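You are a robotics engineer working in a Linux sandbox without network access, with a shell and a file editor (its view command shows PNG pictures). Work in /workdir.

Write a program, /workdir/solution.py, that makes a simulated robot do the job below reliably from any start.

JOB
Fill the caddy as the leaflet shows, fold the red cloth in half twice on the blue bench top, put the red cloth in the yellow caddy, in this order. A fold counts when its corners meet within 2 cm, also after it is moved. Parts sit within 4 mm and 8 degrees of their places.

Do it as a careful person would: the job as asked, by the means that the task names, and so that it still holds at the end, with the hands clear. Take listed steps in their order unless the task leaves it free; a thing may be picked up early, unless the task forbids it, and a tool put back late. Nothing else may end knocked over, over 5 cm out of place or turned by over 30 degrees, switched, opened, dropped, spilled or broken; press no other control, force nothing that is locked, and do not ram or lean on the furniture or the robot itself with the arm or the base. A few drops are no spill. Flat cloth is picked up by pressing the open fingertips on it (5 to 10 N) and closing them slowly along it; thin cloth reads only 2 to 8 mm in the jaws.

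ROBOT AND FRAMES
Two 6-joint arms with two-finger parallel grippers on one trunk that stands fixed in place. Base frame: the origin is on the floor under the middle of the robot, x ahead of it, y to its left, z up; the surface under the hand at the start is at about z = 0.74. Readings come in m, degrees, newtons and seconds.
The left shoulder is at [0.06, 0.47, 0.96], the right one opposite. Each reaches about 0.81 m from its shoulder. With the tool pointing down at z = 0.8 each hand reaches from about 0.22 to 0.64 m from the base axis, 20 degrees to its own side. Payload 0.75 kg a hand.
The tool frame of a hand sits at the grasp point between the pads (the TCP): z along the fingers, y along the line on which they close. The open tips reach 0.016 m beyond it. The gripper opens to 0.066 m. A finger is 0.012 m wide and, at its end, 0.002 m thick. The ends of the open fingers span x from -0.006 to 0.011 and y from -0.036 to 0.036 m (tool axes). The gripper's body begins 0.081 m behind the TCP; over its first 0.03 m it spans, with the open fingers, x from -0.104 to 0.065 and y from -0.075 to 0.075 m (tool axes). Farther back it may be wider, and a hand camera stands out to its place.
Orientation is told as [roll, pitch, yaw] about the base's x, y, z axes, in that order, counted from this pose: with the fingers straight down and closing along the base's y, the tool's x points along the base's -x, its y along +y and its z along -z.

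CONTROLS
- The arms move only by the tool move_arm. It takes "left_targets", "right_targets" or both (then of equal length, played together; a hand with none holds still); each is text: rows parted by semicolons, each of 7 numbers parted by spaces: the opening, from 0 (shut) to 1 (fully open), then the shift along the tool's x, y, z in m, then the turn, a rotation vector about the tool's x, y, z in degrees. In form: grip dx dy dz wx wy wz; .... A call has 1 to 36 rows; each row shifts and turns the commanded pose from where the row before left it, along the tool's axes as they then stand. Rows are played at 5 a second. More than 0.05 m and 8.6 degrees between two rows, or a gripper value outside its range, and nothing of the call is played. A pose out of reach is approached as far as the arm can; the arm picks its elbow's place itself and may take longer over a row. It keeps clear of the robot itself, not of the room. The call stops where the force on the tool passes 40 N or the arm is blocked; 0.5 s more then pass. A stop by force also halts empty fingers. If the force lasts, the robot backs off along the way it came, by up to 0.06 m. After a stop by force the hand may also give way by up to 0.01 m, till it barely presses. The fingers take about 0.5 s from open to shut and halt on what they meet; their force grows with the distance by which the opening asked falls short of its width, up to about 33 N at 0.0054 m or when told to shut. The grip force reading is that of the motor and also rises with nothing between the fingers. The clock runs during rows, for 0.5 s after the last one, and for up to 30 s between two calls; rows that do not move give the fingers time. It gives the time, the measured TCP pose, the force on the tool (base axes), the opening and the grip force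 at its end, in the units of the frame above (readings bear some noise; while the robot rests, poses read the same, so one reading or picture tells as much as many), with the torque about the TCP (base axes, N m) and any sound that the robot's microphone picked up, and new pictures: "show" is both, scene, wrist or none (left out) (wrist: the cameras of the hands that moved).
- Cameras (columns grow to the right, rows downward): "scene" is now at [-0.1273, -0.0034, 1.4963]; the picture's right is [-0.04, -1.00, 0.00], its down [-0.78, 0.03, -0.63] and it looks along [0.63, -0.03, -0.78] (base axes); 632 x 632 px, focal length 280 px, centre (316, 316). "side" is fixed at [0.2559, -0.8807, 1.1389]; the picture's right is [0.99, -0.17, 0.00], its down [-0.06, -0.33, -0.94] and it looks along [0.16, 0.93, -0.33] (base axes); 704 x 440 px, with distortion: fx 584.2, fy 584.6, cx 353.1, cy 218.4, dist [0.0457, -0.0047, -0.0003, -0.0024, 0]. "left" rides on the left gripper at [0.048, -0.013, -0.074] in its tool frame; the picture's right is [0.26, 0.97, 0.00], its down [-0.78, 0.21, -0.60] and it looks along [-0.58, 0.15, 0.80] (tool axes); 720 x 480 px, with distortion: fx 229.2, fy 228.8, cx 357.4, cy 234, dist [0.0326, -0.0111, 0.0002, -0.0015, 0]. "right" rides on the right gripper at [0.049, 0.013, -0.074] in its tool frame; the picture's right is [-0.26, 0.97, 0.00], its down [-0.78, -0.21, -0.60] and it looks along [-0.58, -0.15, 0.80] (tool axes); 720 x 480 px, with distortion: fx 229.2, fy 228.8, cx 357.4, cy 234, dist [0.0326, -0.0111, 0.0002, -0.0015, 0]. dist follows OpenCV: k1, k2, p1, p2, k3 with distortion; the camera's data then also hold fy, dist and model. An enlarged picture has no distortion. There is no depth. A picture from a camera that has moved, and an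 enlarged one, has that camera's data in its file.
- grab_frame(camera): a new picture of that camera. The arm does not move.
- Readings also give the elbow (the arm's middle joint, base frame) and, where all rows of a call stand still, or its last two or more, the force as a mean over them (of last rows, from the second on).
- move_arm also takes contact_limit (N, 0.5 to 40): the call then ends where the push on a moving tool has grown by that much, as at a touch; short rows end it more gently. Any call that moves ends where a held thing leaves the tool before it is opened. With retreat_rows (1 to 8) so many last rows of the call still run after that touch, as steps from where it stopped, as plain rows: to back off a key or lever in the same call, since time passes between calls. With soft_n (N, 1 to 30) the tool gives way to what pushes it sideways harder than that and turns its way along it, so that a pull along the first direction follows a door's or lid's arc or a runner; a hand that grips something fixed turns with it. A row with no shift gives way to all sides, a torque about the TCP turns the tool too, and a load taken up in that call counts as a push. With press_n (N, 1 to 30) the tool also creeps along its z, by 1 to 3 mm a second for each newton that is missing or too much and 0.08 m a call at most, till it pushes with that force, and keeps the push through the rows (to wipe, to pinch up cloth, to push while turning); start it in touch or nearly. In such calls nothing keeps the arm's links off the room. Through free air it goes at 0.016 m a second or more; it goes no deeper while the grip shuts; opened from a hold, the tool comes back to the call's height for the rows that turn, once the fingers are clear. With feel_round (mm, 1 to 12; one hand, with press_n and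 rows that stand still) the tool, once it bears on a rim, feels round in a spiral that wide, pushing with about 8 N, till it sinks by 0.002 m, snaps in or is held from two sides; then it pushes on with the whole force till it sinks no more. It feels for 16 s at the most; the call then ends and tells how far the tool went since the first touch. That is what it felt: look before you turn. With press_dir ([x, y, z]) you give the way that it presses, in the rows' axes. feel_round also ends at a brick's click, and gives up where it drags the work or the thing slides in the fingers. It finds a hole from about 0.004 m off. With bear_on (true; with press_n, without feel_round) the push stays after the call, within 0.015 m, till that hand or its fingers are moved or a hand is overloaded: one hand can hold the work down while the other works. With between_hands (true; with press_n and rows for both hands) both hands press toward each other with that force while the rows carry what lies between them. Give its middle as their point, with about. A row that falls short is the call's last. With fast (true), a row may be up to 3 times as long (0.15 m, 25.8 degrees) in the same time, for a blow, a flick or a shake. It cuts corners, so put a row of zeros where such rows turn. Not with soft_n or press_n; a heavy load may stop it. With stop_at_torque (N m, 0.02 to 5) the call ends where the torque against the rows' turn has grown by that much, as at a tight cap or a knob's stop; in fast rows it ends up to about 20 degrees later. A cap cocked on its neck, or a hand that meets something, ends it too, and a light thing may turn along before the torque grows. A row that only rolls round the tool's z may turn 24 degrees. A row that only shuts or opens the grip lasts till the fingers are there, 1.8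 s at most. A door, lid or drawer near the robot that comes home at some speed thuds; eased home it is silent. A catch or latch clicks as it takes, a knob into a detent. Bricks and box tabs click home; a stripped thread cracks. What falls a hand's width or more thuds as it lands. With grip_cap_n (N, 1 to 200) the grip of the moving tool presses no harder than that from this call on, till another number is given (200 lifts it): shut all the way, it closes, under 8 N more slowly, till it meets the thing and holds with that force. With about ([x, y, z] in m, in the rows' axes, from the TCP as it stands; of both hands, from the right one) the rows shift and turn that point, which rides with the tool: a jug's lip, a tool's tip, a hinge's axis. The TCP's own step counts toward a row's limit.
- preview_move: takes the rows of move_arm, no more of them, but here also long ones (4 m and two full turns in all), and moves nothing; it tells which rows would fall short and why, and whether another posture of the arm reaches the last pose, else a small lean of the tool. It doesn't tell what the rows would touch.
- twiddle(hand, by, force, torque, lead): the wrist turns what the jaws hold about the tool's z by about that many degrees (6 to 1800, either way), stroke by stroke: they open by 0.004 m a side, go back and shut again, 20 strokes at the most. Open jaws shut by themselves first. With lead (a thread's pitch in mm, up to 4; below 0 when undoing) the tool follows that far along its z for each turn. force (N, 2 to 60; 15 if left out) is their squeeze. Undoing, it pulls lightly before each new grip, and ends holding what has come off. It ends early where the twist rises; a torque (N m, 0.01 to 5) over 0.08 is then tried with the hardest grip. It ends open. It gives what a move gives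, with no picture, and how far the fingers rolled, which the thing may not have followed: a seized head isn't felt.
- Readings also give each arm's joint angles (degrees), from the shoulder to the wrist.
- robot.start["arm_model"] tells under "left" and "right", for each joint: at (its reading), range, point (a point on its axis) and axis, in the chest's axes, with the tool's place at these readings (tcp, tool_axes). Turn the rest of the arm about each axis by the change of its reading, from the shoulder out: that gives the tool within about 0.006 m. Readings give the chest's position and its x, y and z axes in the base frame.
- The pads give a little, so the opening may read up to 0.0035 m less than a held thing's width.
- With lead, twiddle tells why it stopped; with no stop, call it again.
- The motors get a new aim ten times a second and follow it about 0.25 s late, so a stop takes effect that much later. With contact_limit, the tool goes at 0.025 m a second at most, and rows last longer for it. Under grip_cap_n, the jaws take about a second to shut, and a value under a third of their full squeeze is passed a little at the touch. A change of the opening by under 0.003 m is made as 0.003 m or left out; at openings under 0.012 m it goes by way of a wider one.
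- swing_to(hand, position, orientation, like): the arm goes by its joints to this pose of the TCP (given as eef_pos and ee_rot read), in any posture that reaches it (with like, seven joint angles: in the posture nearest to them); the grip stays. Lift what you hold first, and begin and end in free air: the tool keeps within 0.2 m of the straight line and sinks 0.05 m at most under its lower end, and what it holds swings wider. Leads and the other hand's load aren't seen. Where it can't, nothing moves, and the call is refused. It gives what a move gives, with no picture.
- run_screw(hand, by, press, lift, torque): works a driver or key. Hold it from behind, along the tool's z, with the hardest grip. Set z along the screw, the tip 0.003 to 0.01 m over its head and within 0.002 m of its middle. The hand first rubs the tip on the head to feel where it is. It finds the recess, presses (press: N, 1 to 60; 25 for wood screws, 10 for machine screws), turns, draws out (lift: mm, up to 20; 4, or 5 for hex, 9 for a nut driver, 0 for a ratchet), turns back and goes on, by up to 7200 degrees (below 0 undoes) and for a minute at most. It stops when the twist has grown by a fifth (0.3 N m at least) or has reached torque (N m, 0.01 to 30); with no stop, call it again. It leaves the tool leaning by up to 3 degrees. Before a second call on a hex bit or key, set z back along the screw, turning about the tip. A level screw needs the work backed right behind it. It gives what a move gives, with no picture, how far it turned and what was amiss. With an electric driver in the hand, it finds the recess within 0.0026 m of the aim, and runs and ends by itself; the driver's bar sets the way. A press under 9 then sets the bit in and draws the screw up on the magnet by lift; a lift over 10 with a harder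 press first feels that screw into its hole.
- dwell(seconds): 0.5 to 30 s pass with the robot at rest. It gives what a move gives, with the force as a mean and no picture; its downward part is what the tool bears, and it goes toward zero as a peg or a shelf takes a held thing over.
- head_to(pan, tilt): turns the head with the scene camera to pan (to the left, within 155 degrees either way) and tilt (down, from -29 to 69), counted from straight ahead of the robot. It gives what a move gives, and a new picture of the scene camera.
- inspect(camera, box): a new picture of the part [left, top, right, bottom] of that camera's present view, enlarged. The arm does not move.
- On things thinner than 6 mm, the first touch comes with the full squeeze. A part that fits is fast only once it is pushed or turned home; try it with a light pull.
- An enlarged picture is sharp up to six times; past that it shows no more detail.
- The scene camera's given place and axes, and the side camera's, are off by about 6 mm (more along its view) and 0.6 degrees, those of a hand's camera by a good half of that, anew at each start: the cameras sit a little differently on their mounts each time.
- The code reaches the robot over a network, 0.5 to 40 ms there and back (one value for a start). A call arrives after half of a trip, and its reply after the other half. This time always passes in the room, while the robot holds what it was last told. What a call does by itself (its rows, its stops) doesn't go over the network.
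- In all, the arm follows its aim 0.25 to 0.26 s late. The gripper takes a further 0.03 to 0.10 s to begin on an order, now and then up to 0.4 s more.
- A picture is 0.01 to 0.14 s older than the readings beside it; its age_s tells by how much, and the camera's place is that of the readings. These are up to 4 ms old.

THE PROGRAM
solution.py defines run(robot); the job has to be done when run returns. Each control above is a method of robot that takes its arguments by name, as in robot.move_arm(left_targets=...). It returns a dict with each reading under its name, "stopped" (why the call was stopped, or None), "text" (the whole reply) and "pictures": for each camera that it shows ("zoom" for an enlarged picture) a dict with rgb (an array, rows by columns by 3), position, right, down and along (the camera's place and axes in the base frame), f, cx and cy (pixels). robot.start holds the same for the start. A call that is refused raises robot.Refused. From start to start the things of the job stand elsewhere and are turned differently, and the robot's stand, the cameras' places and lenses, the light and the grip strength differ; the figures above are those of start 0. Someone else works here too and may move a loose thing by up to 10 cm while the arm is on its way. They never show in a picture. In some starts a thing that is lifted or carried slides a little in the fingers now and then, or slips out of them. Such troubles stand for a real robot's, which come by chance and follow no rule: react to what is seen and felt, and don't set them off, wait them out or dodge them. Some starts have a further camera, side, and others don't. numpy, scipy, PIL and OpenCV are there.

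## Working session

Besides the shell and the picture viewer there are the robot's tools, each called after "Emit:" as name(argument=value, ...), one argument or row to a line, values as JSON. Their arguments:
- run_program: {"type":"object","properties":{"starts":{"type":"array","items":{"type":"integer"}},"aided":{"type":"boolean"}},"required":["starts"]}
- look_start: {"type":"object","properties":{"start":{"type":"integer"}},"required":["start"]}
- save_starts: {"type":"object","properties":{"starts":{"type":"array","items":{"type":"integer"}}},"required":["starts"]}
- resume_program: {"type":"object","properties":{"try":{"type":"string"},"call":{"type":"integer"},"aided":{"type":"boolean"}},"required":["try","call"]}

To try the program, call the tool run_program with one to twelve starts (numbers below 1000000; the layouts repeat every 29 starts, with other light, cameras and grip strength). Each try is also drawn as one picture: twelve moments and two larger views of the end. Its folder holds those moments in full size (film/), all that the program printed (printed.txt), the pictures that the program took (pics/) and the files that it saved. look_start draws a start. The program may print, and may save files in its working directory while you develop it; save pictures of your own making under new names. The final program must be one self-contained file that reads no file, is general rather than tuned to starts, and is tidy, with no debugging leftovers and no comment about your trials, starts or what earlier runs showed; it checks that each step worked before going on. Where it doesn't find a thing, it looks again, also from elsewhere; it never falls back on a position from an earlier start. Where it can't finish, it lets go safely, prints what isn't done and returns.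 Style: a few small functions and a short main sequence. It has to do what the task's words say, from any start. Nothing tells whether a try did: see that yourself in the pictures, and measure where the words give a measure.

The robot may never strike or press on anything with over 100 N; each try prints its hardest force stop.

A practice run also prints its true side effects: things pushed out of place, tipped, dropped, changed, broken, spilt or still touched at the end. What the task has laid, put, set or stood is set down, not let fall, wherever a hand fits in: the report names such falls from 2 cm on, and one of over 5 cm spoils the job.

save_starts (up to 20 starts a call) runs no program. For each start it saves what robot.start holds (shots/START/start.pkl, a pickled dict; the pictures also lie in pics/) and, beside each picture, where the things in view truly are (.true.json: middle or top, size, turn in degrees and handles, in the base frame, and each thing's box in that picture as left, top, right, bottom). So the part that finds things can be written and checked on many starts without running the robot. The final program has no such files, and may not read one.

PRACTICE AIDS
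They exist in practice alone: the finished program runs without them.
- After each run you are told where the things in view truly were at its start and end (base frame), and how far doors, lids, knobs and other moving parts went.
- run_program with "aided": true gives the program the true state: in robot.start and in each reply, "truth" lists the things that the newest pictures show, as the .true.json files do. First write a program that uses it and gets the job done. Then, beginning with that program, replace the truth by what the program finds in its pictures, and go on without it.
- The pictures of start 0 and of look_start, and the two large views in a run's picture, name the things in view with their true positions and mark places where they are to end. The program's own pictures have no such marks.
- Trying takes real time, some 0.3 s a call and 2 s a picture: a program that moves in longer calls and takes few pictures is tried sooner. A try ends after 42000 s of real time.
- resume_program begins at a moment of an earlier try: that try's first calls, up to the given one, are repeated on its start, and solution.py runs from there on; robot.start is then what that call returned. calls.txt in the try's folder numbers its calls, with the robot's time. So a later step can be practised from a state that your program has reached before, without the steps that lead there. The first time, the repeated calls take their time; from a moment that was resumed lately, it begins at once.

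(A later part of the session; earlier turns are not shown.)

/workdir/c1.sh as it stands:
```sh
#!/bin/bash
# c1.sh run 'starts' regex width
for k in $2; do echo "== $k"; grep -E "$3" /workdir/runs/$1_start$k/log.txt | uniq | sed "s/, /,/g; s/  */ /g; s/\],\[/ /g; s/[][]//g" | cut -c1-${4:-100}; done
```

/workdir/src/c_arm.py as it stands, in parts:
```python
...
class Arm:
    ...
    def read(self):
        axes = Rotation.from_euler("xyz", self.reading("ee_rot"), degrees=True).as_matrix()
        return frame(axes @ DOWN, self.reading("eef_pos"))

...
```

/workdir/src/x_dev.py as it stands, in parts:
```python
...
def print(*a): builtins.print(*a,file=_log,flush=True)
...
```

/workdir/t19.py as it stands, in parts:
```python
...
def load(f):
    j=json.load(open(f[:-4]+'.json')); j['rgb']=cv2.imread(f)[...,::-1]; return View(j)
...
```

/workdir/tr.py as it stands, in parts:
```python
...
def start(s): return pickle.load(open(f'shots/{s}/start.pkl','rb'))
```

```bash
cd /workdir && cat src/b_item.py src/d_fill.py
```

```text
# ---------------------------------------------------------------- the parts

Part = collections.namedtuple("Part", "name cap body height radius shoulder cap_radius cap_foot grip label")
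BOTTLE = (0.085, 0.0177, 0.06, 0.0135, 0.07, 0.087, 0.053)
PEN = (0.125, 0.0067, 0.1, 0.0077, 0.1, 0.114, None)
PARTS = [*(Part(colour, colour, "white", *BOTTLE) for colour in ("purple", "blue", "green", "red")),
         Part("spirit", "black", "black", 0.089, 0.0124, 0.062, 0.0095, 0.072, 0.089, 0.038),
         Part("thermometer", "orange", "grey", *PEN), Part("marker", "black", "black", *PEN)]

PALETTE = [                         # how things show, in shade and in gloss
    ("bench", 130, 155, 180), ("bench", 158, 176, 200), ("white", 215, 215, 215), ("grey", 115, 120, 132),
    ("black", 55, 52, 56), ("black", 85, 84, 90), ("yellow", 200, 175, 50), ("yellow", 235, 225, 150),
    ("yellow", 160, 130, 30), ("orange", 225, 135, 50), ("orange", 230, 160, 95), ("purple", 170, 88, 208),
    ("blue", 70, 125, 215), ("blue", 105, 155, 230), ("green", 80, 187, 117), ("red", 217, 86, 85),
    ("red", 225, 135, 133)]


def colours(view):
    """For each pixel, the name of the nearest colour of the palette; the bench sets the white balance."""
    def tone(rgb):
        return np.log(np.asarray(rgb) + 12) @ [[1.6, 0, 0.15], [-1.6, 1, 0.15], [0, -1, 0.15]]

    ahead = view.on_plane(np.indices(view.rgb.shape[:2])[::-1].transpose(1, 2, 0), BENCH)[..., 0]
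    bench = view.rgb[(view.rgb[..., 2] > 1.1 * view.rgb[..., 0] + 5) & (ahead > 0.25) & (ahead < 0.85)]
    gains = PALETTE[0][1:] / np.median(bench, 0) if len(bench) else np.ones(3)
    tones = tone(view.rgb * np.sqrt(gains * gains.mean()))
    return np.array([name for name, *_ in PALETTE])[np.argmin([norm(tones - tone(rgb), axis=2) for _, *rgb in PALETTE], 0)]


def coverage(view, mask, poses, heights, widths):
    """For each pose of a part, the share of points at these heights and sideways offsets that fall on the mask."""
    feet, axes = poses[:, None, :3, 3], poses[:, None, :3, 2]
    sides = unit(np.cross(axes, feet - view.pose[:3, 3]))
    height, width = np.array(list(itertools.product(heights, widths))).T[..., None]
    return np.nan_to_num(sample(mask.astype(np.float32), view.pixel(feet + axes * height + sides * width))).mean(1)


def likeness(view, masks, part, poses):
    """For each pose, how well the colours on and round the part's cap and body fit, from 0 to 1."""
    def share(which, heights, widths):
        return coverage(view, masks[which], poses, heights, widths)

    cap, body = np.linspace(part.cap_foot, part.height, 4), np.linspace(part.height - 0.08, part.cap_foot - 0.025, 5)
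    inside, outside = np.array([-0.7, 0, 0.7]), np.array([-1, 1])
    return (share(0, cap, inside * part.cap_radius) * (0.4 + 0.6 * share(1, body, inside * part.radius))
            * (1 - share(0, cap, outside * (part.cap_radius + 0.004)))
            * (1 - share(0, [part.height + 1.5 * part.cap_radius + 0.004], inside * part.cap_radius) / 2)
            * (1 - share(1, body, outside * (part.radius + 0.004))))


def find_part(view, part):
    """The likeliest poses of a part that stands or lies in a picture, best first."""
    tones = colours(view)
    masks, found = (tones == part.cap, tones == part.body), []
    pixels = np.argwhere(masks[0][::2, ::2])[:, ::-1] * 2
    for axes in [np.eye(3)] + [turn(UP * yaw) @ turn([0, np.pi / 2, 0]) for yaw in rad(np.arange(0, 360, 10))]:
        reach = axes[:, 2] * (part.cap_foot + part.height) / 2
        feet = view.on_plane(pixels, BENCH + 0.002 + max(reach[2], part.radius)) - reach
        feet = feet[(feet[:, 0] > 0.17) & (feet[:, 0] < 0.8)][:30000]
        if len(feet):
            poses = np.tile(frame(axes), (len(feet), 1, 1))
            poses[:, :3, 3] = feet
            scores = likeness(view, masks, part, poses) * (1 if axes[2, 2] > 0.5 else 0.5)
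            for _ in range(3):
                found.append((scores.max(), poses[scores.argmax()]))
                scores = scores * (norm(feet - feet[scores.argmax()], axis=1) > 0.03)
    return [(score, pose) for score, pose in sorted(found, key=lambda fit: -fit[0])[:4] if score > 0.15]


def part_edges(part, eye):
    """Short edges on a part's outline and under its cap, seen from a point; all in the part's frame."""
    facing, edges = heading(eye), []
    for radius, low, high in ((part.radius, 0.001, part.shoulder), (part.cap_radius, part.cap_foot, part.height - 0.001)):
        half = np.arccos(min(radius / norm(eye[:2]), 1))
        for side, z in itertools.product((-half, half), np.arange(low + 0.002, high - 0.002, 0.002)):
            edges.append([along(facing + side) * radius + UP * (z + end) for end in (0, 0.0005)])
        rims = [(low, eye[2] > 0 or low > 0.001)] + [(high, eye[2] < high)] * (low > 0.001)
        for z, near in rims:
            for angle in np.linspace(-half, half, 20) if near else np.linspace(half, 2 * np.pi - half, 28):
                edges.append([along(facing + angle + end) * radius + UP * z for end in (-0.02, 0.02)])
    return np.transpose(edges, (1, 0, 2))


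def contrast(before, after):
    """Over 1 where two colours differ clearly."""
    return norm(before - after, axis=-1) / (0.0125 * (before + after).mean(-1) + 2)


def fit_part(view, part, pose, spread):
    """A part's pose (origin at its foot) fitted to a picture, and the share of its edges that were met.

    The spread bounds the shift of its top and its lean from the given pose.
    """
    edges = part_edges(part, apply(inv(pose), view.pose[:3, 3])) - UP * part.height
    smooth, blurred = (cv2.GaussianBlur(view.rgb, (0, 0), sigma) for sigma in (1, 2.5))
    steps = np.random.default_rng(0).uniform(-1, 1, (3000, 6)) * np.r_[spread, 0]
    tops = pose @ frame(origin=UP * part.height) @ np.array([nudge(step) for step in steps])
    middle, normal = middles(view.pixel(apply_each(tops, edges[:, ::2])))
    scores = np.nansum(np.minimum(contrast(sample(blurred, middle + 2 * normal), sample(blurred, middle - 2 * normal)), 6), 1)

    def strength(pixels):
        rows = sample(smooth, pixels)
        return np.log2(1 + contrast(rows[:, :-4], rows[:, 4:]))

    fits = []
    for top in tops[np.argsort(-scores)[:6]]:
        x, _, met = fit_edges(lambda x: view.pixel(apply(top @ nudge(np.r_[x, 0]), edges)), strength,
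                              np.array(spread) / 2, (10, 6, 4, 3, 3))
        fits.append((top @ nudge(np.r_[x, 0]) @ frame(origin=-UP * part.height), met.mean()))
    return max(fits, key=lambda fit: fit[1])


def label_heading(view, part, foot):
    """The way that a standing bottle's label faces, or None if it is hidden."""
    angles = heading(view.pose[:3, 3] - foot) + rad(np.arange(-70, 71))
    ring = foot + np.array([along(angle) for angle in angles]) * part.radius
    rows = UP * np.linspace(-0.0025, 0.0025, 6)[:, None, None]
    band, plain = (sample(view.rgb.min(2), view.pixel(ring + rows + UP * z)) for z in (part.label, 0.0635))
    printed = np.nan_to_num(np.abs(band - plain.mean(0)).max(0))
    level = max(0.5 * np.percentile(printed, 92), 30)
    ways = angles[70] + rad(np.arange(-135, 136))
    scores = (np.abs(ways[:, None] - angles) <= rad(65)) @ np.clip(printed / level - 1, -0.5, 0.5)
    return ways[scores > scores.max() - 0.01].mean() if scores.max() > 6 else None
# ---------------------------------------------------------------- filling the caddy

CARRY = 0.135                       # how far a part is lifted to pass over the others


def corners_round(part, pose, margin):
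    reach = part.radius + margin
    return apply(pose, list(itertools.product((-reach, reach), (-reach, reach), (-0.01, part.height + 0.005))))


def seat(caddy, part):
    """A part's pose in its hole; its x is the way that the label faces."""
    return caddy @ frame(turn(UP * -np.pi / 2), (*HOLES[part.name][:2], FLOOR))


def grasp(part, foot, yaw, tilt):
    return tool_pose(foot + UP * part.grip, yaw, tilt)


def work_area(cell):
    y = cell.caddy[1, 3]
    return np.array(list(itertools.product((0.2, 0.7), (y - 0.36, y + 0.5), (BENCH, BENCH + 0.12))))


def overview(cell):
    """A scene picture of the work area; if the caddy has been moved, it is found anew."""
    for arm in cell.arms:
        arm.park()
    view, corners = cell.scene(work_area(cell)), caddy_corners(cell.caddy)
    eye, _, met = fit_caddy(view, cell.caddy, (0.003, 0.005))
    keep('over',view,cell.right,PARTS[0],T=dict(TRUTH),G=getattr(cell,'G',None)) #DEV
    print('over',met.sum(),np.abs(view.pixel(corners, eye) - view.pixel(corners)).max().round(1)) #DEV
    if met.sum() < 80 or np.abs(view.pixel(corners, eye) - view.pixel(corners)).max() > 3:
        survey(cell)
        view = cell.scene(work_area(cell))
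    return view


def seated(cell, part):
    """Whether a part's cap shows where it belongs."""
    goal = seat(cell.caddy, part)
    view = cell.scene(corners_round(part, goal, 0.03))
    cover = coverage(view, colours(view) == part.cap, goal[None],
                     np.linspace(part.cap_foot + 0.003, part.height, 5), np.linspace(-0.6, 0.6, 5) * part.cap_radius)
    print('seated',part.name,cover,err(cell,part,goal)) #DEV
    return cover[0] > 0.3


def lookouts(cell, view):
    """Pictures to search in, each with its camera: the scene's, then the hands' from above."""
    yield view, cell.scene
    for arm, y in ((cell.right, cell.caddy[1, 3]), (cell.left, cell.caddy[1, 3] + 0.35)):
        point = np.array([0.3, np.clip(y, arm.shoulder[1] - 0.4, arm.shoulder[1] + 0.4), 1.1])
        arm.swing(tool_pose(point, 0, rad(15)))
        yield arm.look(work_area(cell)), arm.look
        arm.park()


def locate(cell, view, part):
    """A part's pose, and whether the way that its label faces is known."""
    for view, camera in lookouts(cell, view):
        for score, pose in find_part(view, part):
            close = camera(corners_round(part, pose, 0.03))
            standing = pose[2, 2] > 0.5
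            pose, share = fit_part(close, part, pose, (0.012, 0.012, 0.003, 0.003, 0.003) if standing else
                                   (0.008, 0.008, 0.012, 0.1, 0.1))
            keep('cand',close,cell.right,part,fit=pose,G=getattr(cell,'G',None)) #DEV
            print('cand',part.name,round(score,2),round(share,2),standing,pose[:3,3]) #DEV
            if share > 0.47 and not standing:
                raise Trouble(f"the {part.name} is lying")
            if share > 0.47:
                way = label_heading(close, part, pose[:3, 3]) if part.label else 0
                hidden = heading(pose[:3, 3] - close.pose[:3, 3])
                return frame(turn(UP * (hidden if way is None else way)), pose[:3, 3]), way is not None
    raise Trouble(f"the {part.name} isn't in view")


def awkwardness(arm, part, foot, yaw, tilt):
    """How awkward it is to hold a standing part in this way; inf if the arm can't."""
    pose = grasp(part, foot, yaw, tilt)
    swerve, stretch = np.arccos(np.cos(yaw - arm.bearing(foot))), arm.stretch(shifted(pose, UP * 0.04))
    if swerve > rad(160) - 2 * tilt * (tilt > rad(20)) or stretch > STRETCH:
        return np.inf
    to_eye = unit(((pose @ arm.mount)[:3, 3] - foot)[:2])
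    ways = [(seat(arm.cell.caddy, other)[:3, 3] - foot)[:2] for other in PARTS[:PARTS.index(part)]]
    hidden = any(norm(way) < 0.055 and unit(way) @ to_eye > 0.7 for way in ways)
    return tilt + swerve * (0.05 + tilt) + 10 * max(0, stretch - 0.555) + hidden * (0.1 if part.label else 1)


def plan(arm, part, pose, goal, tilts, slack):
    """The least awkward way to take a part and set it down within `slack` of the goal's turn:
    (awkwardness, tilt, yaw to take, yaw to set down)."""
    yaws, spin = rad(np.arange(0, 360, 10)), heading(goal[:, 0]) - heading(pose[:, 0])
    amiss = np.where(np.cos(yaws[:, None] - yaws) < np.cos(slack) - 1e-6, np.inf, 0)
    ways = []
    for tilt in rad(tilts):
        taking, setting = (np.array([awkwardness(arm, part, at[:3, 3], yaw + more, tilt) for yaw in yaws])
                           for at, more in ((pose, 0), (goal, spin)))
        costs = taking[:, None] + setting + amiss
        i, j = np.unravel_index(costs.argmin(), costs.shape)
        ways.append((costs[i, j], tilt, yaws[i], yaws[j] + spin))
    return min(ways)


def free_spots(cell, view):
    """Points of the bench and of the caddy's bay with nothing near them."""
    tones = colours(view)
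    bench = np.array(list(itertools.product(np.arange(0.28, 0.56, 0.02), np.arange(-0.7, 0.3, 0.02), [BENCH])))
    bay = apply(cell.caddy, list(itertools.product((-0.09, -0.06, -0.03), (-0.08, -0.04, 0, 0.04, 0.08), [FLOOR])))
    round_them = [along(angle) * reach for angle in rad(np.arange(0, 360, 20)) for reach in (0.01, 0.022, 0.034)]
    return np.concatenate([spots[sample(np.float32(tones == colour), view.pixel(spots[:, None] + round_them)).min(1) > 0.5]
                           for spots, colour in ((bench, "bench"), (bay, "yellow"))])


def choose_move(cell, spots, part, pose, known):
    """Arm, goal and way: into the hole if that can be done, else to a better place on the bench."""
    goal, foot = seat(cell.caddy, part), pose[:3, 3]
    for arm in (cell.right, cell.left) * known:
        way = plan(arm, part, pose, goal, range(0, 31, 5), 0 if part.label else np.pi)
        if way[0] < np.inf and (arm is cell.right or arm.stretch(grasp(part, goal[:3, 3], way[3], way[1])) < 0.56):
            return arm, goal, way
    top = UP * (part.grip + 0.04)
    arm = min(cell.arms, key=lambda arm: arm.least_tilt(foot + top) + (arm is cell.left) * 0.1)
    leans = np.array([(max(arm.least_tilt(at + top) for at in (foot, spot)), cell.right.least_tilt(spot + top)) for spot in spots])
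    costs = leans.sum(1) + np.abs(norm(spots - cell.right.shoulder, axis=1) - 0.47) + 0.2 * norm(spots - foot, axis=1)
    for i in np.argsort(costs)[:np.isfinite(costs).sum()]:
        goal = frame(turn(UP * heading(cell.lenses["scene"].told[:3, 3] - spots[i])), spots[i])
        way = plan(arm, part, pose, goal, np.degrees(leans[i, 0]) + np.arange(0, 7, 2), np.pi if known else 1)
        if way[0] < np.inf:
            return arm, goal, way
    raise Trouble(f"no arm can move the {part.name}")


def take(arm, part, pose, yaw, tilt):
    """Grip a standing part by its cap and lift it."""
    hover = grasp(part, pose[:3, 3], yaw, tilt) @ frame(origin=(0, 0, -0.055))
    arm.swing(arm.raised(hover, 0.06))
    arm.grip = 2 * part.cap_radius / 0.066 + 0.33
    arm.move(hover)
    view = arm.look(corners_round(part, pose, 0.025))
    seen, share = fit_part(view, part, pose, (0.015, 0.015, 0.009, 0.02, 0.02))
    keep('take',view,arm,part,fit=seen,guess=pose) #DEV
    print('take',part.name,arm.side,round(share,2),(gap(pose,seen)*U).round(1)) #DEV
    if share < 0.45:
        raise Trouble(f"the {part.name} is no longer there")
    goal = grasp(part, seen[:3, 3] + (seen[:3, 2] - UP) * part.grip, yaw, tilt)
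    arm.move(goal @ frame(origin=(0, 0, -0.012)), step=0.02)
    arm.settle(goal, 0.0025, 3)
    arm.jaws(0, 0, grip_cap_n=25)
    say(arm,'shut',goal) #DEV
    if not 2 * part.cap_radius - 0.005 < arm.reading("finger_gap") < 2 * part.radius + 0.004:
        raise Trouble(f"the fingers missed the {part.name}")
    hand = arm.hand()
    arm.held = inv(hand) @ frame(pose[:3, :3], seen[:3, 3])
    arm.move(shifted(hand, UP * 0.034), arm.raised(hand, CARRY), step=0.015)


def sight_held(arm, part, sightings, points=()):
    """Measure how the part lies in the fingers, in a picture that also holds the points.
    Reflections and edges behind it can mislead, so the sighting nearest to the others counts."""
    hand = arm.hand()
    view = arm.look([*corners_round(part, hand @ arm.held, 0.02), *points])
    pose, share = fit_part(view, part, hand @ arm.held, (0.004, 0.004, 0.004, 0.03, 0.03))
    slid, more = fit_part(view, part, hand @ arm.held, (0.008, 0.008, 0.015, 0.25, 0.25))
    print('held',round(share,2),round(more,2),(twist(inv(hand@arm.held)@pose)*U).round(1),(twist(inv(hand@arm.held)@slid)*U).round(1),'foot',(apply(inv(hand),pose[:3,3])*1e3).round(1)) #DEV
    keep('held',view,arm,part,fit=pose,guess=hand@arm.held) #DEV
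    if max(share, more) < 0.45:
        raise Trouble(f"the {part.name} isn't seen in the fingers")
    if more > share + 0.12:
        sightings.clear()
        pose = slid
    sightings.insert(0, inv(hand) @ pose)
    arm.held = min(sightings, key=lambda held: sum(norm((held - other)[:3, 3]) for other in sightings))
    return view


def sight_hole(arm, part, sightings):
    """Look at the held part over the caddy. Gives its seat, as the arm would go to it."""
    caddy = arm.cell.caddy
    view = sight_held(arm, part, sightings, corners_round(part, seat(caddy, part), 0.04)[::2] + UP * RIM)
    eye, _, met = fit_caddy(view, caddy)
    print('hole',met.sum(),(gap(view.pose,eye)*U).round(1)) #DEV
    if met.sum() < 40:
        raise Trouble(f"the hole for the {part.name} isn't in sight")
    return seat(view.pose @ inv(eye) @ caddy, part)


def upright(arm, goal, yaw):
    """The tool's pose, at about that yaw, that stands the held part on the goal."""
    pose = goal @ inv(arm.held)
    return goal @ frame(turn(UP * (yaw + np.pi / 2 - heading(pose[:, 1])))) @ inv(arm.held)


def lower(arm, goal, mouth):
    """Lower the held part's foot to the goal, or till it meets something; it is brought dead on line
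    at the height of the hole's mouth. Gives the height that is left."""
    lagging, foot = 0, (arm.hand() @ arm.held)[:3, 3]
    for _ in range(40):
        miss, height = goal[:3, 3] - foot, foot[2] - goal[2, 3]
        if height < 0.001 or lagging > 0.0045:
            break
        inside = height < mouth - 0.005
        off_line = 0 < height - mouth < 0.005 and norm(miss[:2]) > 0.0006 and lagging < 0.002
        drop = min(height, 0.005) if inside else 0 if off_line else 0.002
        due = foot + arm.creep(arm.held[:3, 3], np.r_[miss[:2] * (0 if inside else 0.8), -drop])
        foot = (arm.hand() @ arm.held)[:3, 3]
        lagging = max(0, 0.9 * lagging + foot[2] - due[2])
        print('  low',((foot-goal[:3,3])*1e3).round(1),drop,round(lagging*1e3,1),arm.reading('force')) #DEV
    return foot[2] - goal[2, 3]


def let_go(arm):
    """Open a little and withdraw."""
    arm.jaws(*(np.linspace(0.003, 0.011, 3) + min(arm.reading("finger_gap"), 0.055)) / 0.066)
    arm.held, hand = None, arm.hand()
    arm.move(arm.raised(hand, 0.035), arm.raised(hand, 0.09), step=0.015)


def insert(arm, part, yaw):
    """Put the held part into its hole."""
    goal, mouth = seat(arm.cell.caddy, part), RIM - FLOOR
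    arm.carry(arm.raised(upright(arm, goal, yaw), CARRY))
    for attempt in range(4):
        sightings = [arm.held]
        for height in (0.055, 0.035 - 0.004 * attempt, 0.012):
            arm.move(arm.raised(upright(arm, goal, yaw), mouth + height), step=0.015)
            goal = sight_hole(arm, part, sightings)
        left = lower(arm, goal, mouth)
        print('left',part.name,round(left*1e3,1)) #DEV
        if left < 0.012:
            return let_go(arm)
        arm.move(arm.raised(arm.hand(), 0.03), step=0.01)
    raise Trouble(f"the {part.name} doesn't go into its hole")


def stand(arm, part, goal, yaw):
    """Stand the held part on the bench."""
    arm.carry(arm.raised(upright(arm, goal, yaw), CARRY))
    sightings = [arm.held]
    for height in (0.05, 0.025):
        arm.move(arm.raised(upright(arm, goal, yaw), height), step=0.015)
        with contextlib.suppress(Trouble):
            sight_held(arm, part, sightings)
    arm.move(shifted(upright(arm, goal, yaw), UP * 0.014), step=0.015)
    lower(arm, shifted(goal, UP * -0.02), -1)
    let_go(arm)


def recover(arm, part, spots):
    """After a mishap: stand what the hand still holds on a free spot, and withdraw."""
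    hand = arm.hand()
    if arm.held is None or arm.reading("finger_gap") < 0.008:
        return let_go(arm)
    arm.move(arm.raised(hand, 0.034), arm.raised(hand, 0.08), step=0.015)
    for spot in sorted(spots, key=lambda spot: norm(spot - hand[:3, 3])):
        if arm.reaches(shifted(upright(arm, frame(origin=spot), arm.bearing(spot)), UP * 0.04)):
            return stand(arm, part, frame(origin=spot), arm.bearing(spot))
    raise Trouble(f"there is no place to put the {part.name} down")


def stow(cell, part):
    """Bring a part into its hole, by way of the bench where it has to be turned or handed over."""
    view = overview(cell)
    for _ in range(7):
        spots, (pose, known) = free_spots(cell, view), locate(cell, view, part)
        print('loc',part.name,pose[:3,3],known,err(cell,part,pose)) #DEV
        arm, goal, (_, tilt, yaw, end_yaw) = choose_move(cell, spots, part, pose, known)
        print('plan',arm.side,goal[:3,3],np.degrees([tilt,yaw,end_yaw]).round()) #DEV
        direct = np.allclose(goal, seat(cell.caddy, part))
        try:
            take(arm, part, pose, yaw, tilt)
            insert(arm, part, end_yaw) if direct else stand(arm, part, goal, end_yaw)
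        except Trouble as trouble:
            print(f"{trouble}; trying again")
            recover(arm, part, spots)
        view = overview(cell)
        if direct and seated(cell, part):
            return
    raise Trouble(f"the {part.name} isn't in its hole")


def fill(cell):
    for part in PARTS:
        stow(cell, part)
```

```bash
cd /workdir && cat runs/069_start12/printed.txt | tail -30 | cut -c1-400; ./c1.sh 069 "6 12 21 16 22 15 28" '^(g|C a|C c|C laid|  tool|laid|NIP l)' 130 | head -90
```

```text
== 6
NIP l 0.0025 28.2 -1.9 -0.8 0.2 -0.3 -0.2 -0.2
NIP l 0.0029 27.8  2. -4.9 1. -0.6 -0.2 -0.6
g 24. 37. 0.
C a 105.3 338,382,3 rel 88,-250,104 86,-257,104 12,-11,-2 S 291 pairs 16 7 0.86 0.39 
 tool 278,-17,84 13,1,-18 6,-1,-16 267,-6,80 0.0029 27.9
C c 109.2 336,382,3 rel 64,-20,67 70,-25,67 13,-11,-2 S 100 pairs 17 8 0.82 0.25 
laid l t 112.3 0.365 0.376 0.763  0.1 -0.4 -1.9 0.1 0.2 0.1 F -3.6,-0.2,-3.3 gap 0.0029 27.9
C laid 112.3 303,360,3 rel 51,20,23 58,17,23 15,-6,-2 S 64 pairs 16 8 0.791 0.25 
 tool 59,1,12 10,0,-20 2,-1,-18 44,-2,18 0.0029 27.9
== 12
NIP l 0.0022 19.0 -0.2 -1.3 0.6 -0.1 0. -0.1
NIP l 0.0022 23.9  0.6 -1.7 1.1 -0.4 -0.7 -0.2
NIP l 0.0022 24.3  2.4 -3.7 1.4 -0.4 -0.1 -0.4
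NIP l 0.0026 24.1  0.4 -0.7 0.4 -0.3 -0.2 -0. 
NIP l 0.003 24.2  0. -0.2 1.1 -0.2 -0.6 0.2
g 20. 41. 0.
C a 186.2 310,405,3 rel 103,-249,102 99,-254,99 12,-11,-2 S 290 pairs 16 7 0.845 0.41 
 tool 258,-3,120 6,1,-19 1,0,-14 247,7,113 0.0022 23.9
C c 190.0 310,406,3 rel 67,-10,69 73,-16,66 12,-12,-2 S 100 pairs 17 9 0.812 0.26 
laid l t 193.4 0.333 0.408 0.764 -0. 1.4 -1.5 0.2 0.4 0.1 F -5.3,-0.2,-2.6 gap 0.0022 23.9
C laid 193.4 303,404,3 rel 21,8,22 29,4,19 12,-12,-2 S 35 pairs 17 9 0.784 0.25 
 tool 27,12,2 6,2,-19 -1,1,-14 15,5,12 0.0022 23.9
 tool 23,4,-31 -1,5,-40 0,-1,-32 21,5,-13 0.0044 23.7
 tool 22,4,-33 -5,5,-39 -3,0,-32 18,5,-14 0.0041 24.4
laid l t 242.8 0.319 0.225 0.793  3. -11. 24.8 1.7 3.3 -0.5 F -1.2,-3.3,1.2 gap 0.0041 24.0
C laid 242.8 294,214,64 rel 15,22,6 20,14,1 8,-2,-18 S 35 pairs 20 11 0.81 0.23 ('inF',17,-39 161,-162 116,-1 6,-48 18,-199)
== 21
NIP l 0.0019 32.9  2.8 -6.6 0.4 -0.1 -0.5 -0.6
NIP l 0.0026 33.0  1.3 -5.3 0.5 -0.2 -0.1 0.3
NIP l 0.0026 33.1 -1.5 -1.2 1.3 -0.5 -0.3 -0.1
g 18. 38. 0.
C a 113.5 298,392,3 rel 101,-267,100 92,-264,93 7,-15,-2 S 302 pairs 17 12 0.843 0.42 
 tool 276,-4,114 5,1,-19 9,-1,-8 261,3,111 0.0026 33.0
C c 117.3 298,392,3 rel 57,-27,70 53,-35,63 7,-15,-2 S 94 pairs 17 11 0.813 0.27 
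laid l t 120.6 0.315 0.375 0.766  0.4 -0.7 0.5 -0.1 0.1 -0.1 F -6.3,-0.3,4.9 gap 0.0022 33.1
C laid 120.6 295,400,3 rel 9,-21,26 9,-30,19 7,-15,-2 S 37 pairs 17 11 0.778 0.26 
 tool 17,34,-17 8,0,-21 8,-1,-10 10,24,-5 0.0022 33.1
== 16
NIP l 0.0024 28.4 -1. -1.6 1.4 -0. -0.4 -0.5
NIP l 0.0024 28.2  3.7 -5.2 1. -0.5 -0.4 -0.4
g 25. 37. 0.
C a 104.7 294,398,3 rel 87,-254,101 79,-280,86 6,-6,-2 S 303 pairs 9 31 0.844 0.43 
 tool 277,-7,118 23,-7,-15 -3,-2,2 271,-1,115 0.0021 28.7
C c 108.6 293,399,3 rel 54,-29,69 73,-51,58 7,-7,-2 S 106 pairs 10 31 0.813 0.3 
laid l t 112.1 0.326 0.386 0.764 -1.7 0.3 -1.5 0. 0.7 0.3 F -3.7,-0.2,-5.4 gap 0.0021 28.1
C laid 112.1 291,398,3 rel 9,-20,26 32,-31,11 7,-6,-2 S 46 pairs 9 30 0.769 0.26 
 tool 33,23,-9 23,-10,-13 -1,-7,4 26,20,-3 0.0021 28.1
== 22
NIP l 0.0025 30.0 0.5 0.2 0.3 0.1 0.2 0.5
NIP l 0.0027 29.9  0.1 -2.3 1.1 -0.1 -0.2 0. 
g 23. 38. 0.
C a 98.2 310,373,3 rel 91,-265,107 86,-272,104 9,-12,-2 S 304 pairs 15 9 0.85 0.41 
 tool 270,-13,104 -1,3,-24 -8,1,-18 258,-4,100 0.0026 29.9
C c 102.0 309,374,3 rel 72,-20,74 78,-28,70 10,-12,-2 S 108 pairs 16 11 0.817 0.27 
laid l t 105.4 0.334 0.371 0.765  0.8 0.6 -0.3 -0.1 0.2 0.4 F -4.1,-1.6,-5.0 gap 0.0027 30.1
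C laid 105.4 302,371,3 rel 32,4,27 40,-1,24 9,-12,-2 S 47 pairs 15 10 0.77 0.27 
 tool 29,14,1 -3,-1,-22 -11,-2,-17 19,7,11 0.0027 30.1
== 15
NIP l 0.0026 25.7  1. -2.3 0.3 -0.2 -0.7 0.1
NIP l 0.0026 25.7 -0.6 -4.5 0.9 -0.5 -0.4 -0.3
g 19. 38. 0.
C a 97.0 307,419,3 rel 85,-258,86 87,-263,86 10,-12,-2 S 290 pairs 16 5 0.838 0.41 
 tool 272,3,112 11,1,-2 6,2,-3 259,11,107 0.0026 25.5
C c 100.8 307,419,3 rel 47,-38,59 53,-38,59 10,-12,-2 S 88 pairs 16 6 0.811 0.27 
laid l t 104.1 0.318 0.406 0.765  1.2 -0.1 -0.7 -0.2 0.1 -0.2 F -6.7,-3.3,4.9 gap 0.0026 26.0
C laid 104.1 302,416,3 rel 6,-22,12 12,-20,12 10,-11,-2 S 26 pairs 15 6 0.775 0.27 
 tool 13,22,-8 7,-3,-1 2,-1,-2 4,16,2 0.0026 26.0
== 28
NIP l 0.002 21.3 -1.3 -0.7 0.8 0.1 -0.3 -0.7
NIP l 0.0026 22.2 -0.3 -0.9 0.5 0. -0.2 -0.7
NIP l 0.0085 21.9 -4.1 -3.3 1. -0.3 -0.3 -0.5
g 20. 40. 0.
C a 109.7 320,414,3 rel 69,-281,88 -23,-378,-2 12,-13,-2 S 379 pairs 18 162 0.831 0.5 
 tool 277,-1,108 2,0,-18 -101,4,106 265,10,100 0.002 7.6
C c 113.2 320,415,3 rel 58,-51,70 -54,-276,-2 12,-13,-2 S 281 pairs 18 261 0.813 0.36 
laid l t 116.6 0.332 0.383 0.765  1.1 -0.6 0.1 -0.1 -0.1 -0.2 F -5.4,-2.4,5.6 gap 0.0019 7.7
C laid 116.6 310,410,3 rel 22,-29,24 -43,-254,-2 13,-12,-2 S 257 pairs 18 235 0.78 0.33 
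 tool 23,34,-18 -3,-3,-16 45,-146,165 9,27,-9 0.0019 7.7
```

```bash
cd /workdir && python3 - <<'E'
import glob,cv2,numpy as np
rows=[]
for k in (12,16,22,15):
    fs=sorted(glob.glob(f'runs/069_start{k}/pics/*_left.png'))
    calls=open(f'runs/069_start{k}/calls.txt').read()
    print(k,[f[-12:-9] for f in fs])
E
grep -n "" runs/069_start16/calls.txt | sed -n 60,110p | cut -c1-100
```

```text
12 ['000', '007', '030', '135', '151', '156', '161', '172', '177', '187', '201']
16 ['000', '007', '030', '075', '088', '094', '099', '111', '117']
22 ['000', '007', '030', '068', '084', '090', '094', '106', '113']
15 ['000', '007', '030', '071', '084', '090', '095', '107', '113']
60:60 79.5 s grab_frame
61:61 79.6 s inspect
62:62 82.2 s swing_to
63:63 83.6 s move_arm
64:64 83.6 s grab_frame
65:65 84.7 s move_arm
66:66 86.1 s move_arm
67:67 87.5 s move_arm
68:68 88.8 s move_arm
69:69 91.1 s move_arm
70:70 91.9 s move_arm
71:71 92.9 s move_arm
72:72 98.4 s move_arm
73:73 100.9 s move_arm
74:74 100.9 s grab_frame
75:75 104.7 s move_arm
76:76 104.8 s inspect
77:77 108.6 s move_arm
78:78 108.6 s inspect
79:79 108.7 s grab_frame
80:80 110.4 s move_arm
81:81 111.4 s move_arm
82:82 112.1 s move_arm
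83:83 112.2 s grab_frame
84:84 113.3 s move_arm
85:85 116.5 s move_arm
86:86 118.1 s swing_to
87:87 118.1 s grab_frame
88:88 118.2 s inspect
89:89 118.3 s grab_frame
90:90 118.3 s inspect
91:91 119.8 s head_to
92:92 122.0 s swing_to
93:93 123.8 s move_arm
94:94 123.8 s grab_frame
95:95 125.2 s move_arm
96:96 126.6 s move_arm
97:97 128.0 s move_arm
98:98 131.9 s move_arm
99:99 132.0 s grab_frame
```

```bash
cd /workdir && python3 - <<'E'
import glob,cv2,numpy as np
rows=[]
for k,ids in ((12,('135','151','156','161')),(16,('075','088','094','099')),(22,('068','084','090','094')),(15,('071','084','090','095'))):
    fs=sorted(glob.glob(f'runs/069_start{k}/pics/*.png'))
    fs=[f for f in fs if f.endswith(('left.png','zoom.png'))]
    i0=[i for i,f in enumerate(fs) if f[-12:-9]==ids[0]][0]
    print(k,[f.split('/')[-1] for f in fs[i0:i0+9]])
    row=[]
    for f in fs[i0+1:i0+7]:
        im=cv2.imread(f)
        if im.shape[1]>im.shape[0]: im=im[60:400,190:530]
        row.append(cv2.resize(im,(310,310),interpolation=cv2.INTER_AREA))
    rows.append(np.hstack(row))
cv2.imwrite('v/a.png',np.vstack(rows))
E
```

```text
12 ['135_left.png', '151_left.png', '153_zoom.png', '155_zoom.png', '156_left.png', '161_left.png', '166_zoom.png', '168_zoom.png', '172_left.png']
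16 ['075_left.png', '088_left.png', '091_zoom.png', '093_zoom.png', '094_left.png', '099_left.png', '105_zoom.png', '107_zoom.png', '111_left.png']
22 ['068_left.png', '084_left.png', '086_zoom.png', '089_zoom.png', '090_left.png', '094_left.png', '100_zoom.png', '102_zoom.png', '106_left.png']
15 ['071_left.png', '084_left.png', '087_zoom.png', '089_zoom.png', '090_left.png', '095_left.png', '101_zoom.png', '103_zoom.png', '107_left.png']
```

View /workdir/v/a.png

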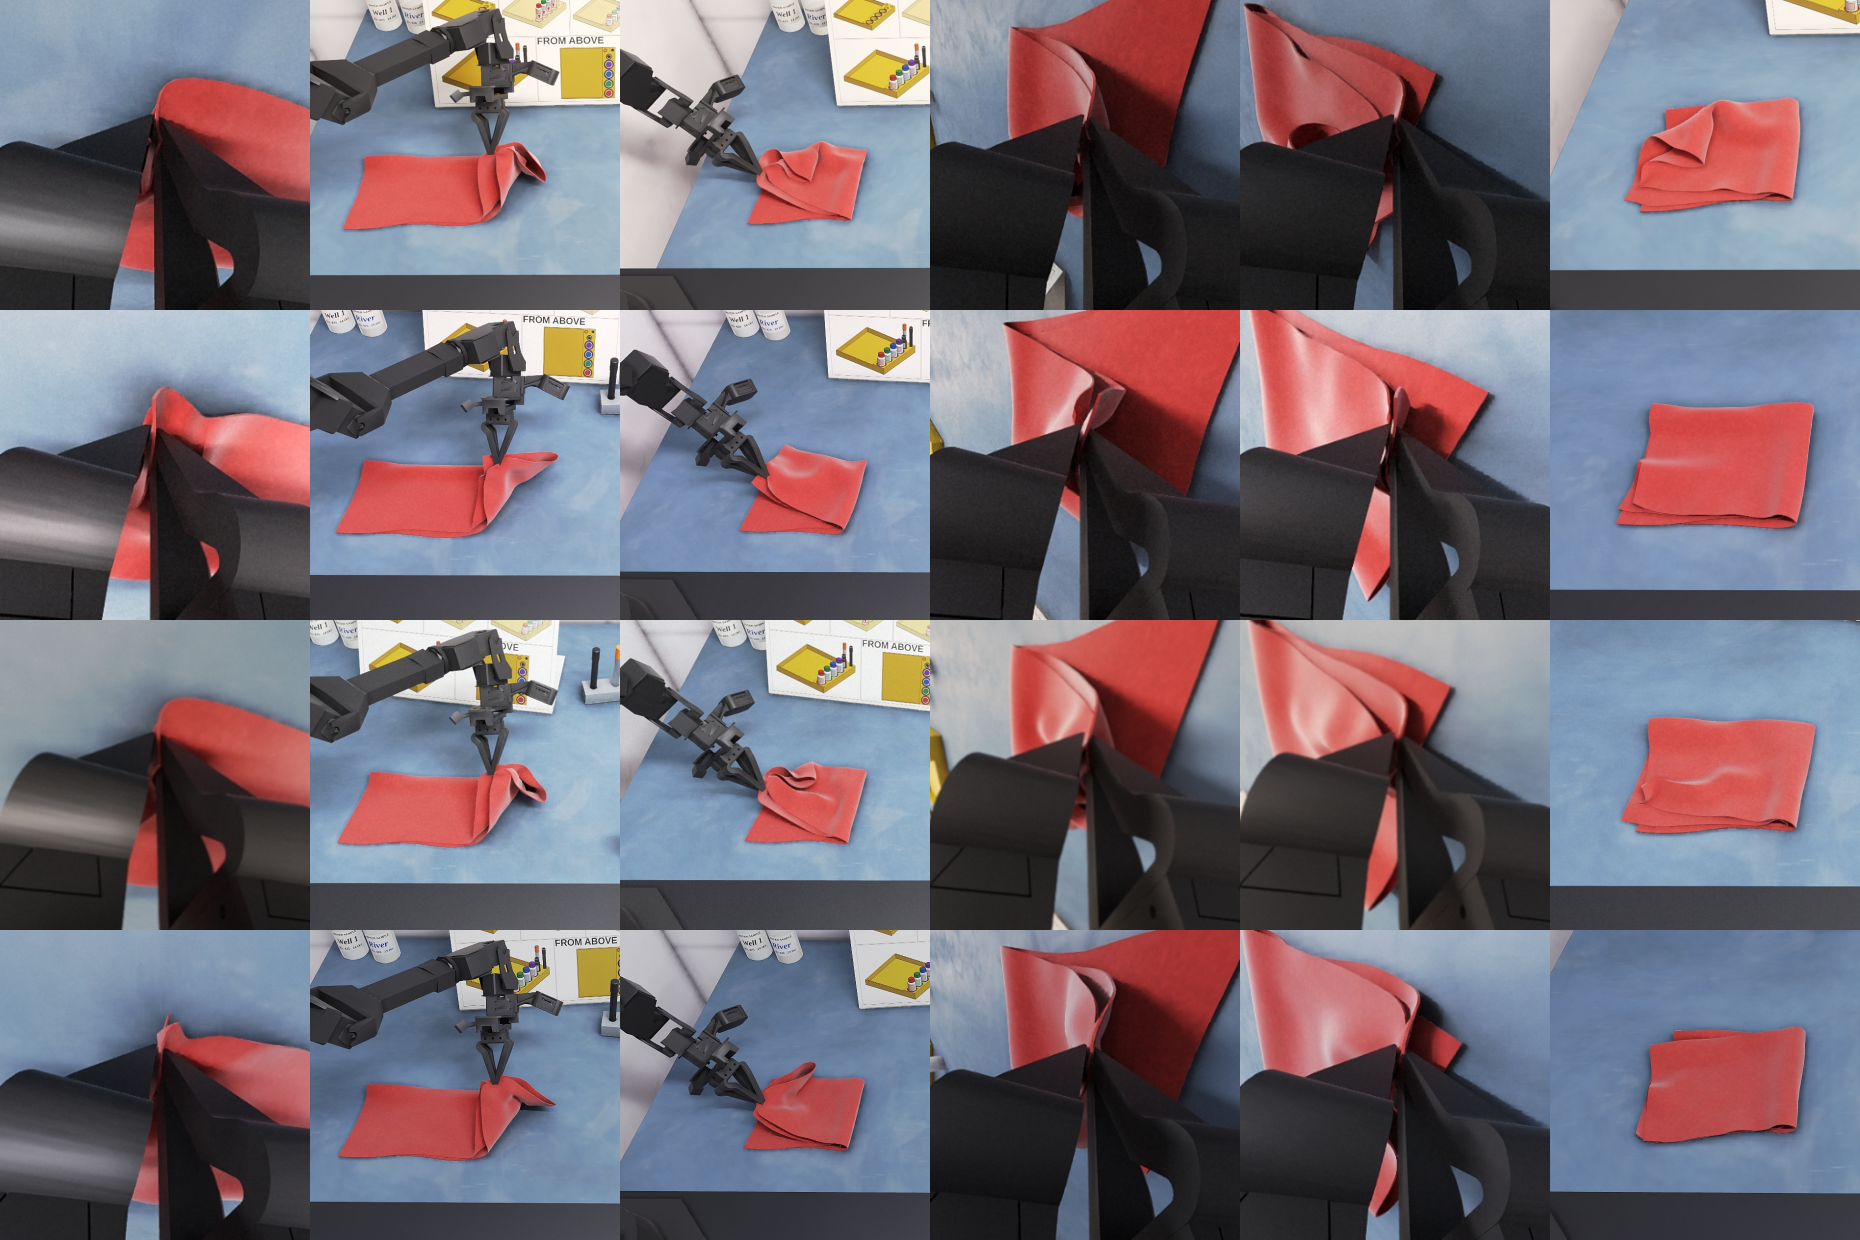

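```bash
cd /workdir && for k in 6 12 21 16 22 15 19 23 14 9; do echo -n "$k: "; grep '^C see' runs/069_start$k/log.txt | sed "s/, /,/g; s/  */ /g; s/\],\[/ /g; s/[][]//g" | cut -c7-70 | tr '\n' '|' ; ls runs/069_start$k/*.pkl 2>/dev/null| wc -l; grep -n swing runs/069_start$k/calls.txt | tail -4 | cut -d: -f2 | tr '\n' ';'; echo; done; python3 -c "
import pickle;s=pickle.load(open('shots/6/start.pkl','rb'));print(s['arm_model']['left']['range'])"
```

```text
6: 26.0 284,208,1 rel 40,-380,1 338,-358,0 298,21,0 S 492 pairs 298|81.6 350,407,3 rel -26,-383,1 -18,-392,-2 6,-17,-2 S 393 pairs 1|81.6 350,407,3 rel -26,-383,1 -18,-392,-2 6,-17,-2 S 393 pairs 1|118.8 303,360,3 rel 51,56,-2 44,44,2 15,-6,-2 S 76 pairs 16 14 0|118.8 303,360,3 rel 51,56,-2 44,44,2 15,-6,-2 S 76 pairs 16 14 0|2
62 81.6 s swing_to;67 84.4 s swing_to;91 118.8 s swing_to;97 122.8 s swing_to;
12: 26.6 267,272,1 rel 3,-382,1 302,-388,0 299,-6,0 S 492 pairs 299 |157.8 321,438,1 rel -5,-383,3 1,-392,0 6,-20,0 S 392 pairs 21 11|157.8 321,438,1 rel -5,-383,3 1,-392,0 6,-20,0 S 392 pairs 21 11|199.3 302,403,3 rel 16,24,-2 29,14,3 12,-11,-2 S 35 pairs 16 17 |199.3 302,403,3 rel 16,24,-2 29,14,3 12,-11,-2 S 35 pairs 16 17 |2
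111 160.7 s swing_to;139 199.3 s swing_to;145 203.2 s swing_to;177 249.5 s swing_to;
21: 26.6 213,262,1 rel 29,-381,1 328,-367,0 299,13,0 S 492 pairs 299|93.5 301,405,2 rel -3,-381,2 3,-391,-1 2,-23,-1 S 391 pairs 23 1|93.5 301,405,2 rel -3,-381,2 3,-391,-1 2,-23,-1 S 391 pairs 23 1|126.5 294,399,3 rel 7,-23,31 -7,-26,31 7,-15,-2 S 41 pairs 17 14|126.5 294,399,3 rel 7,-23,31 -7,-26,31 7,-15,-2 S 41 pairs 17 14|2
70 93.5 s swing_to;75 96.4 s swing_to;99 126.5 s swing_to;105 130.3 s swing_to;
16: 26.6 237,315,1 rel -16,-382,1 281,-404,0 298,-23,0 S 492 pairs 2|79.3 302,413,3 rel -12,-382,1 -2,-388,-2 2,-11,-2 S 388 pairs 11|79.3 302,413,3 rel -12,-382,1 -2,-388,-2 2,-11,-2 S 388 pairs 11|118.1 290,399,3 rel 17,2,1 19,-17,12 7,-7,-2 S 28 pairs 10 22 0.|118.1 290,399,3 rel 17,2,1 19,-17,12 7,-7,-2 S 28 pairs 10 22 0.|2
57 79.3 s swing_to;62 82.2 s swing_to;86 118.1 s swing_to;92 122.0 s swing_to;
22: 26.8 224,290,1 rel 51,-379,1 348,-348,0 297,30,0 S 492 pairs 299|72.2 322,399,3 rel -30,-381,1 -23,-389,-2 3,-16,-2 S 390 pairs 1|72.2 322,399,3 rel -30,-381,1 -23,-389,-2 3,-16,-2 S 390 pairs 1|111.3 302,371,3 rel 14,21,-2 35,7,4 9,-12,-2 S 36 pairs 15 26 0.|111.3 302,371,3 rel 14,21,-2 35,7,4 9,-12,-2 S 36 pairs 15 26 0.|2
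50 72.2 s swing_to;55 75.1 s swing_to;82 111.3 s swing_to;88 115.1 s swing_to;
15: 25.9 231,341,1 rel 47,-380,1 344,-353,0 298,27,0 S 493 pairs 300|72.5 309,435,3 rel -3,-383,0 5,-393,-2 8,-18,-2 S 393 pairs 20 1|72.5 309,435,3 rel -3,-383,0 5,-393,-2 8,-18,-2 S 393 pairs 20 1|109.9 301,417,2 rel -6,-5,10 -12,-13,4 11,-12,-1 S 24 pairs 16 1|109.9 301,417,2 rel -6,-5,10 -12,-13,4 11,-12,-1 S 24 pairs 16 1|2
53 72.5 s swing_to;58 75.2 s swing_to;82 109.9 s swing_to;88 113.5 s swing_to;
19: 27.3 257,272,1 rel 16,-382,1 315,-379,0 299,3,0 S 493 pairs 299 |138.5 344,407,3 rel -9,-381,0 -12,-377,-2 2,-13,-2 S 381 pairs 1|138.5 344,407,3 rel -9,-381,0 -12,-377,-2 2,-13,-2 S 381 pairs 1|175.1 323,379,2 rel 27,-8,23 27,-5,21 17,-4,-1 S 36 pairs 17 4 0|175.1 323,379,2 rel 27,-8,23 27,-5,21 17,-4,-1 S 36 pairs 17 4 0|2
92 138.5 s swing_to;97 141.3 s swing_to;121 175.1 s swing_to;127 179.0 s swing_to;
23: 26.7 239,342,1 rel 7,-382,1 305,-385,0 299,-3,0 S 492 pairs 299 |142.6 292,418,1 rel 4,-382,1 76,-390,0 48,-12,0 S 398 pairs 49 7|142.6 292,418,1 rel 4,-382,1 76,-390,0 48,-12,0 S 398 pairs 49 7|176.0 288,419,1 rel 39,-22,2 73,-193,1 49,-11,0 S 207 pairs 50 1|176.0 288,419,1 rel 39,-22,2 73,-193,1 49,-11,0 S 207 pairs 50 1|2
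99 145.4 s swing_to;125 176.0 s swing_to;131 179.8 s swing_to;163 230.1 s swing_to;
14: 26.9 250,342,1 rel -15,-383,1 283,-404,0 298,-22,0 S 493 pairs 2|72.0 316,393,1 rel -24,-380,3 -18,-372,0 46,3,0 S 390 pairs 46 1|72.0 316,393,1 rel -24,-380,3 -18,-372,0 46,3,0 S 390 pairs 46 1|109.4 298,377,1 rel 17,4,13 17,-10,28 46,4,0 S 46 pairs 46 21 0.|109.4 298,377,1 rel 17,4,13 17,-10,28 46,4,0 S 46 pairs 46 21 0.|2
54 72.0 s swing_to;59 74.8 s swing_to;84 109.4 s swing_to;90 113.0 s swing_to;
9: 26.4 258,294,1 rel 22,-383,1 321,-375,0 299,7,0 S 493 pairs 299 |79.1 321,425,1 rel 20,-382,1 66,-396,0 33,-18,0 S 401 pairs 38 4|79.1 321,425,1 rel 20,-382,1 66,-396,0 33,-18,0 S 401 pairs 38 4|109.1 315,426,1 rel 8,-36,28 22,-263,0 33,-21,0 S 264 pairs 39 2|109.1 315,426,1 rel 8,-36,28 22,-263,0 33,-21,0 S 264 pairs 39 2|2
65 81.9 s swing_to;88 109.1 s swing_to;94 112.8 s swing_to;126 161.4 s swing_to;
[[-175.0, 175.0], [-104.0, 70.0], [0.0, 0.0], [2.0, 178.0], [-175.0, 175.0], [-105.0, 126.0], [-175.0, 175.0]]
```

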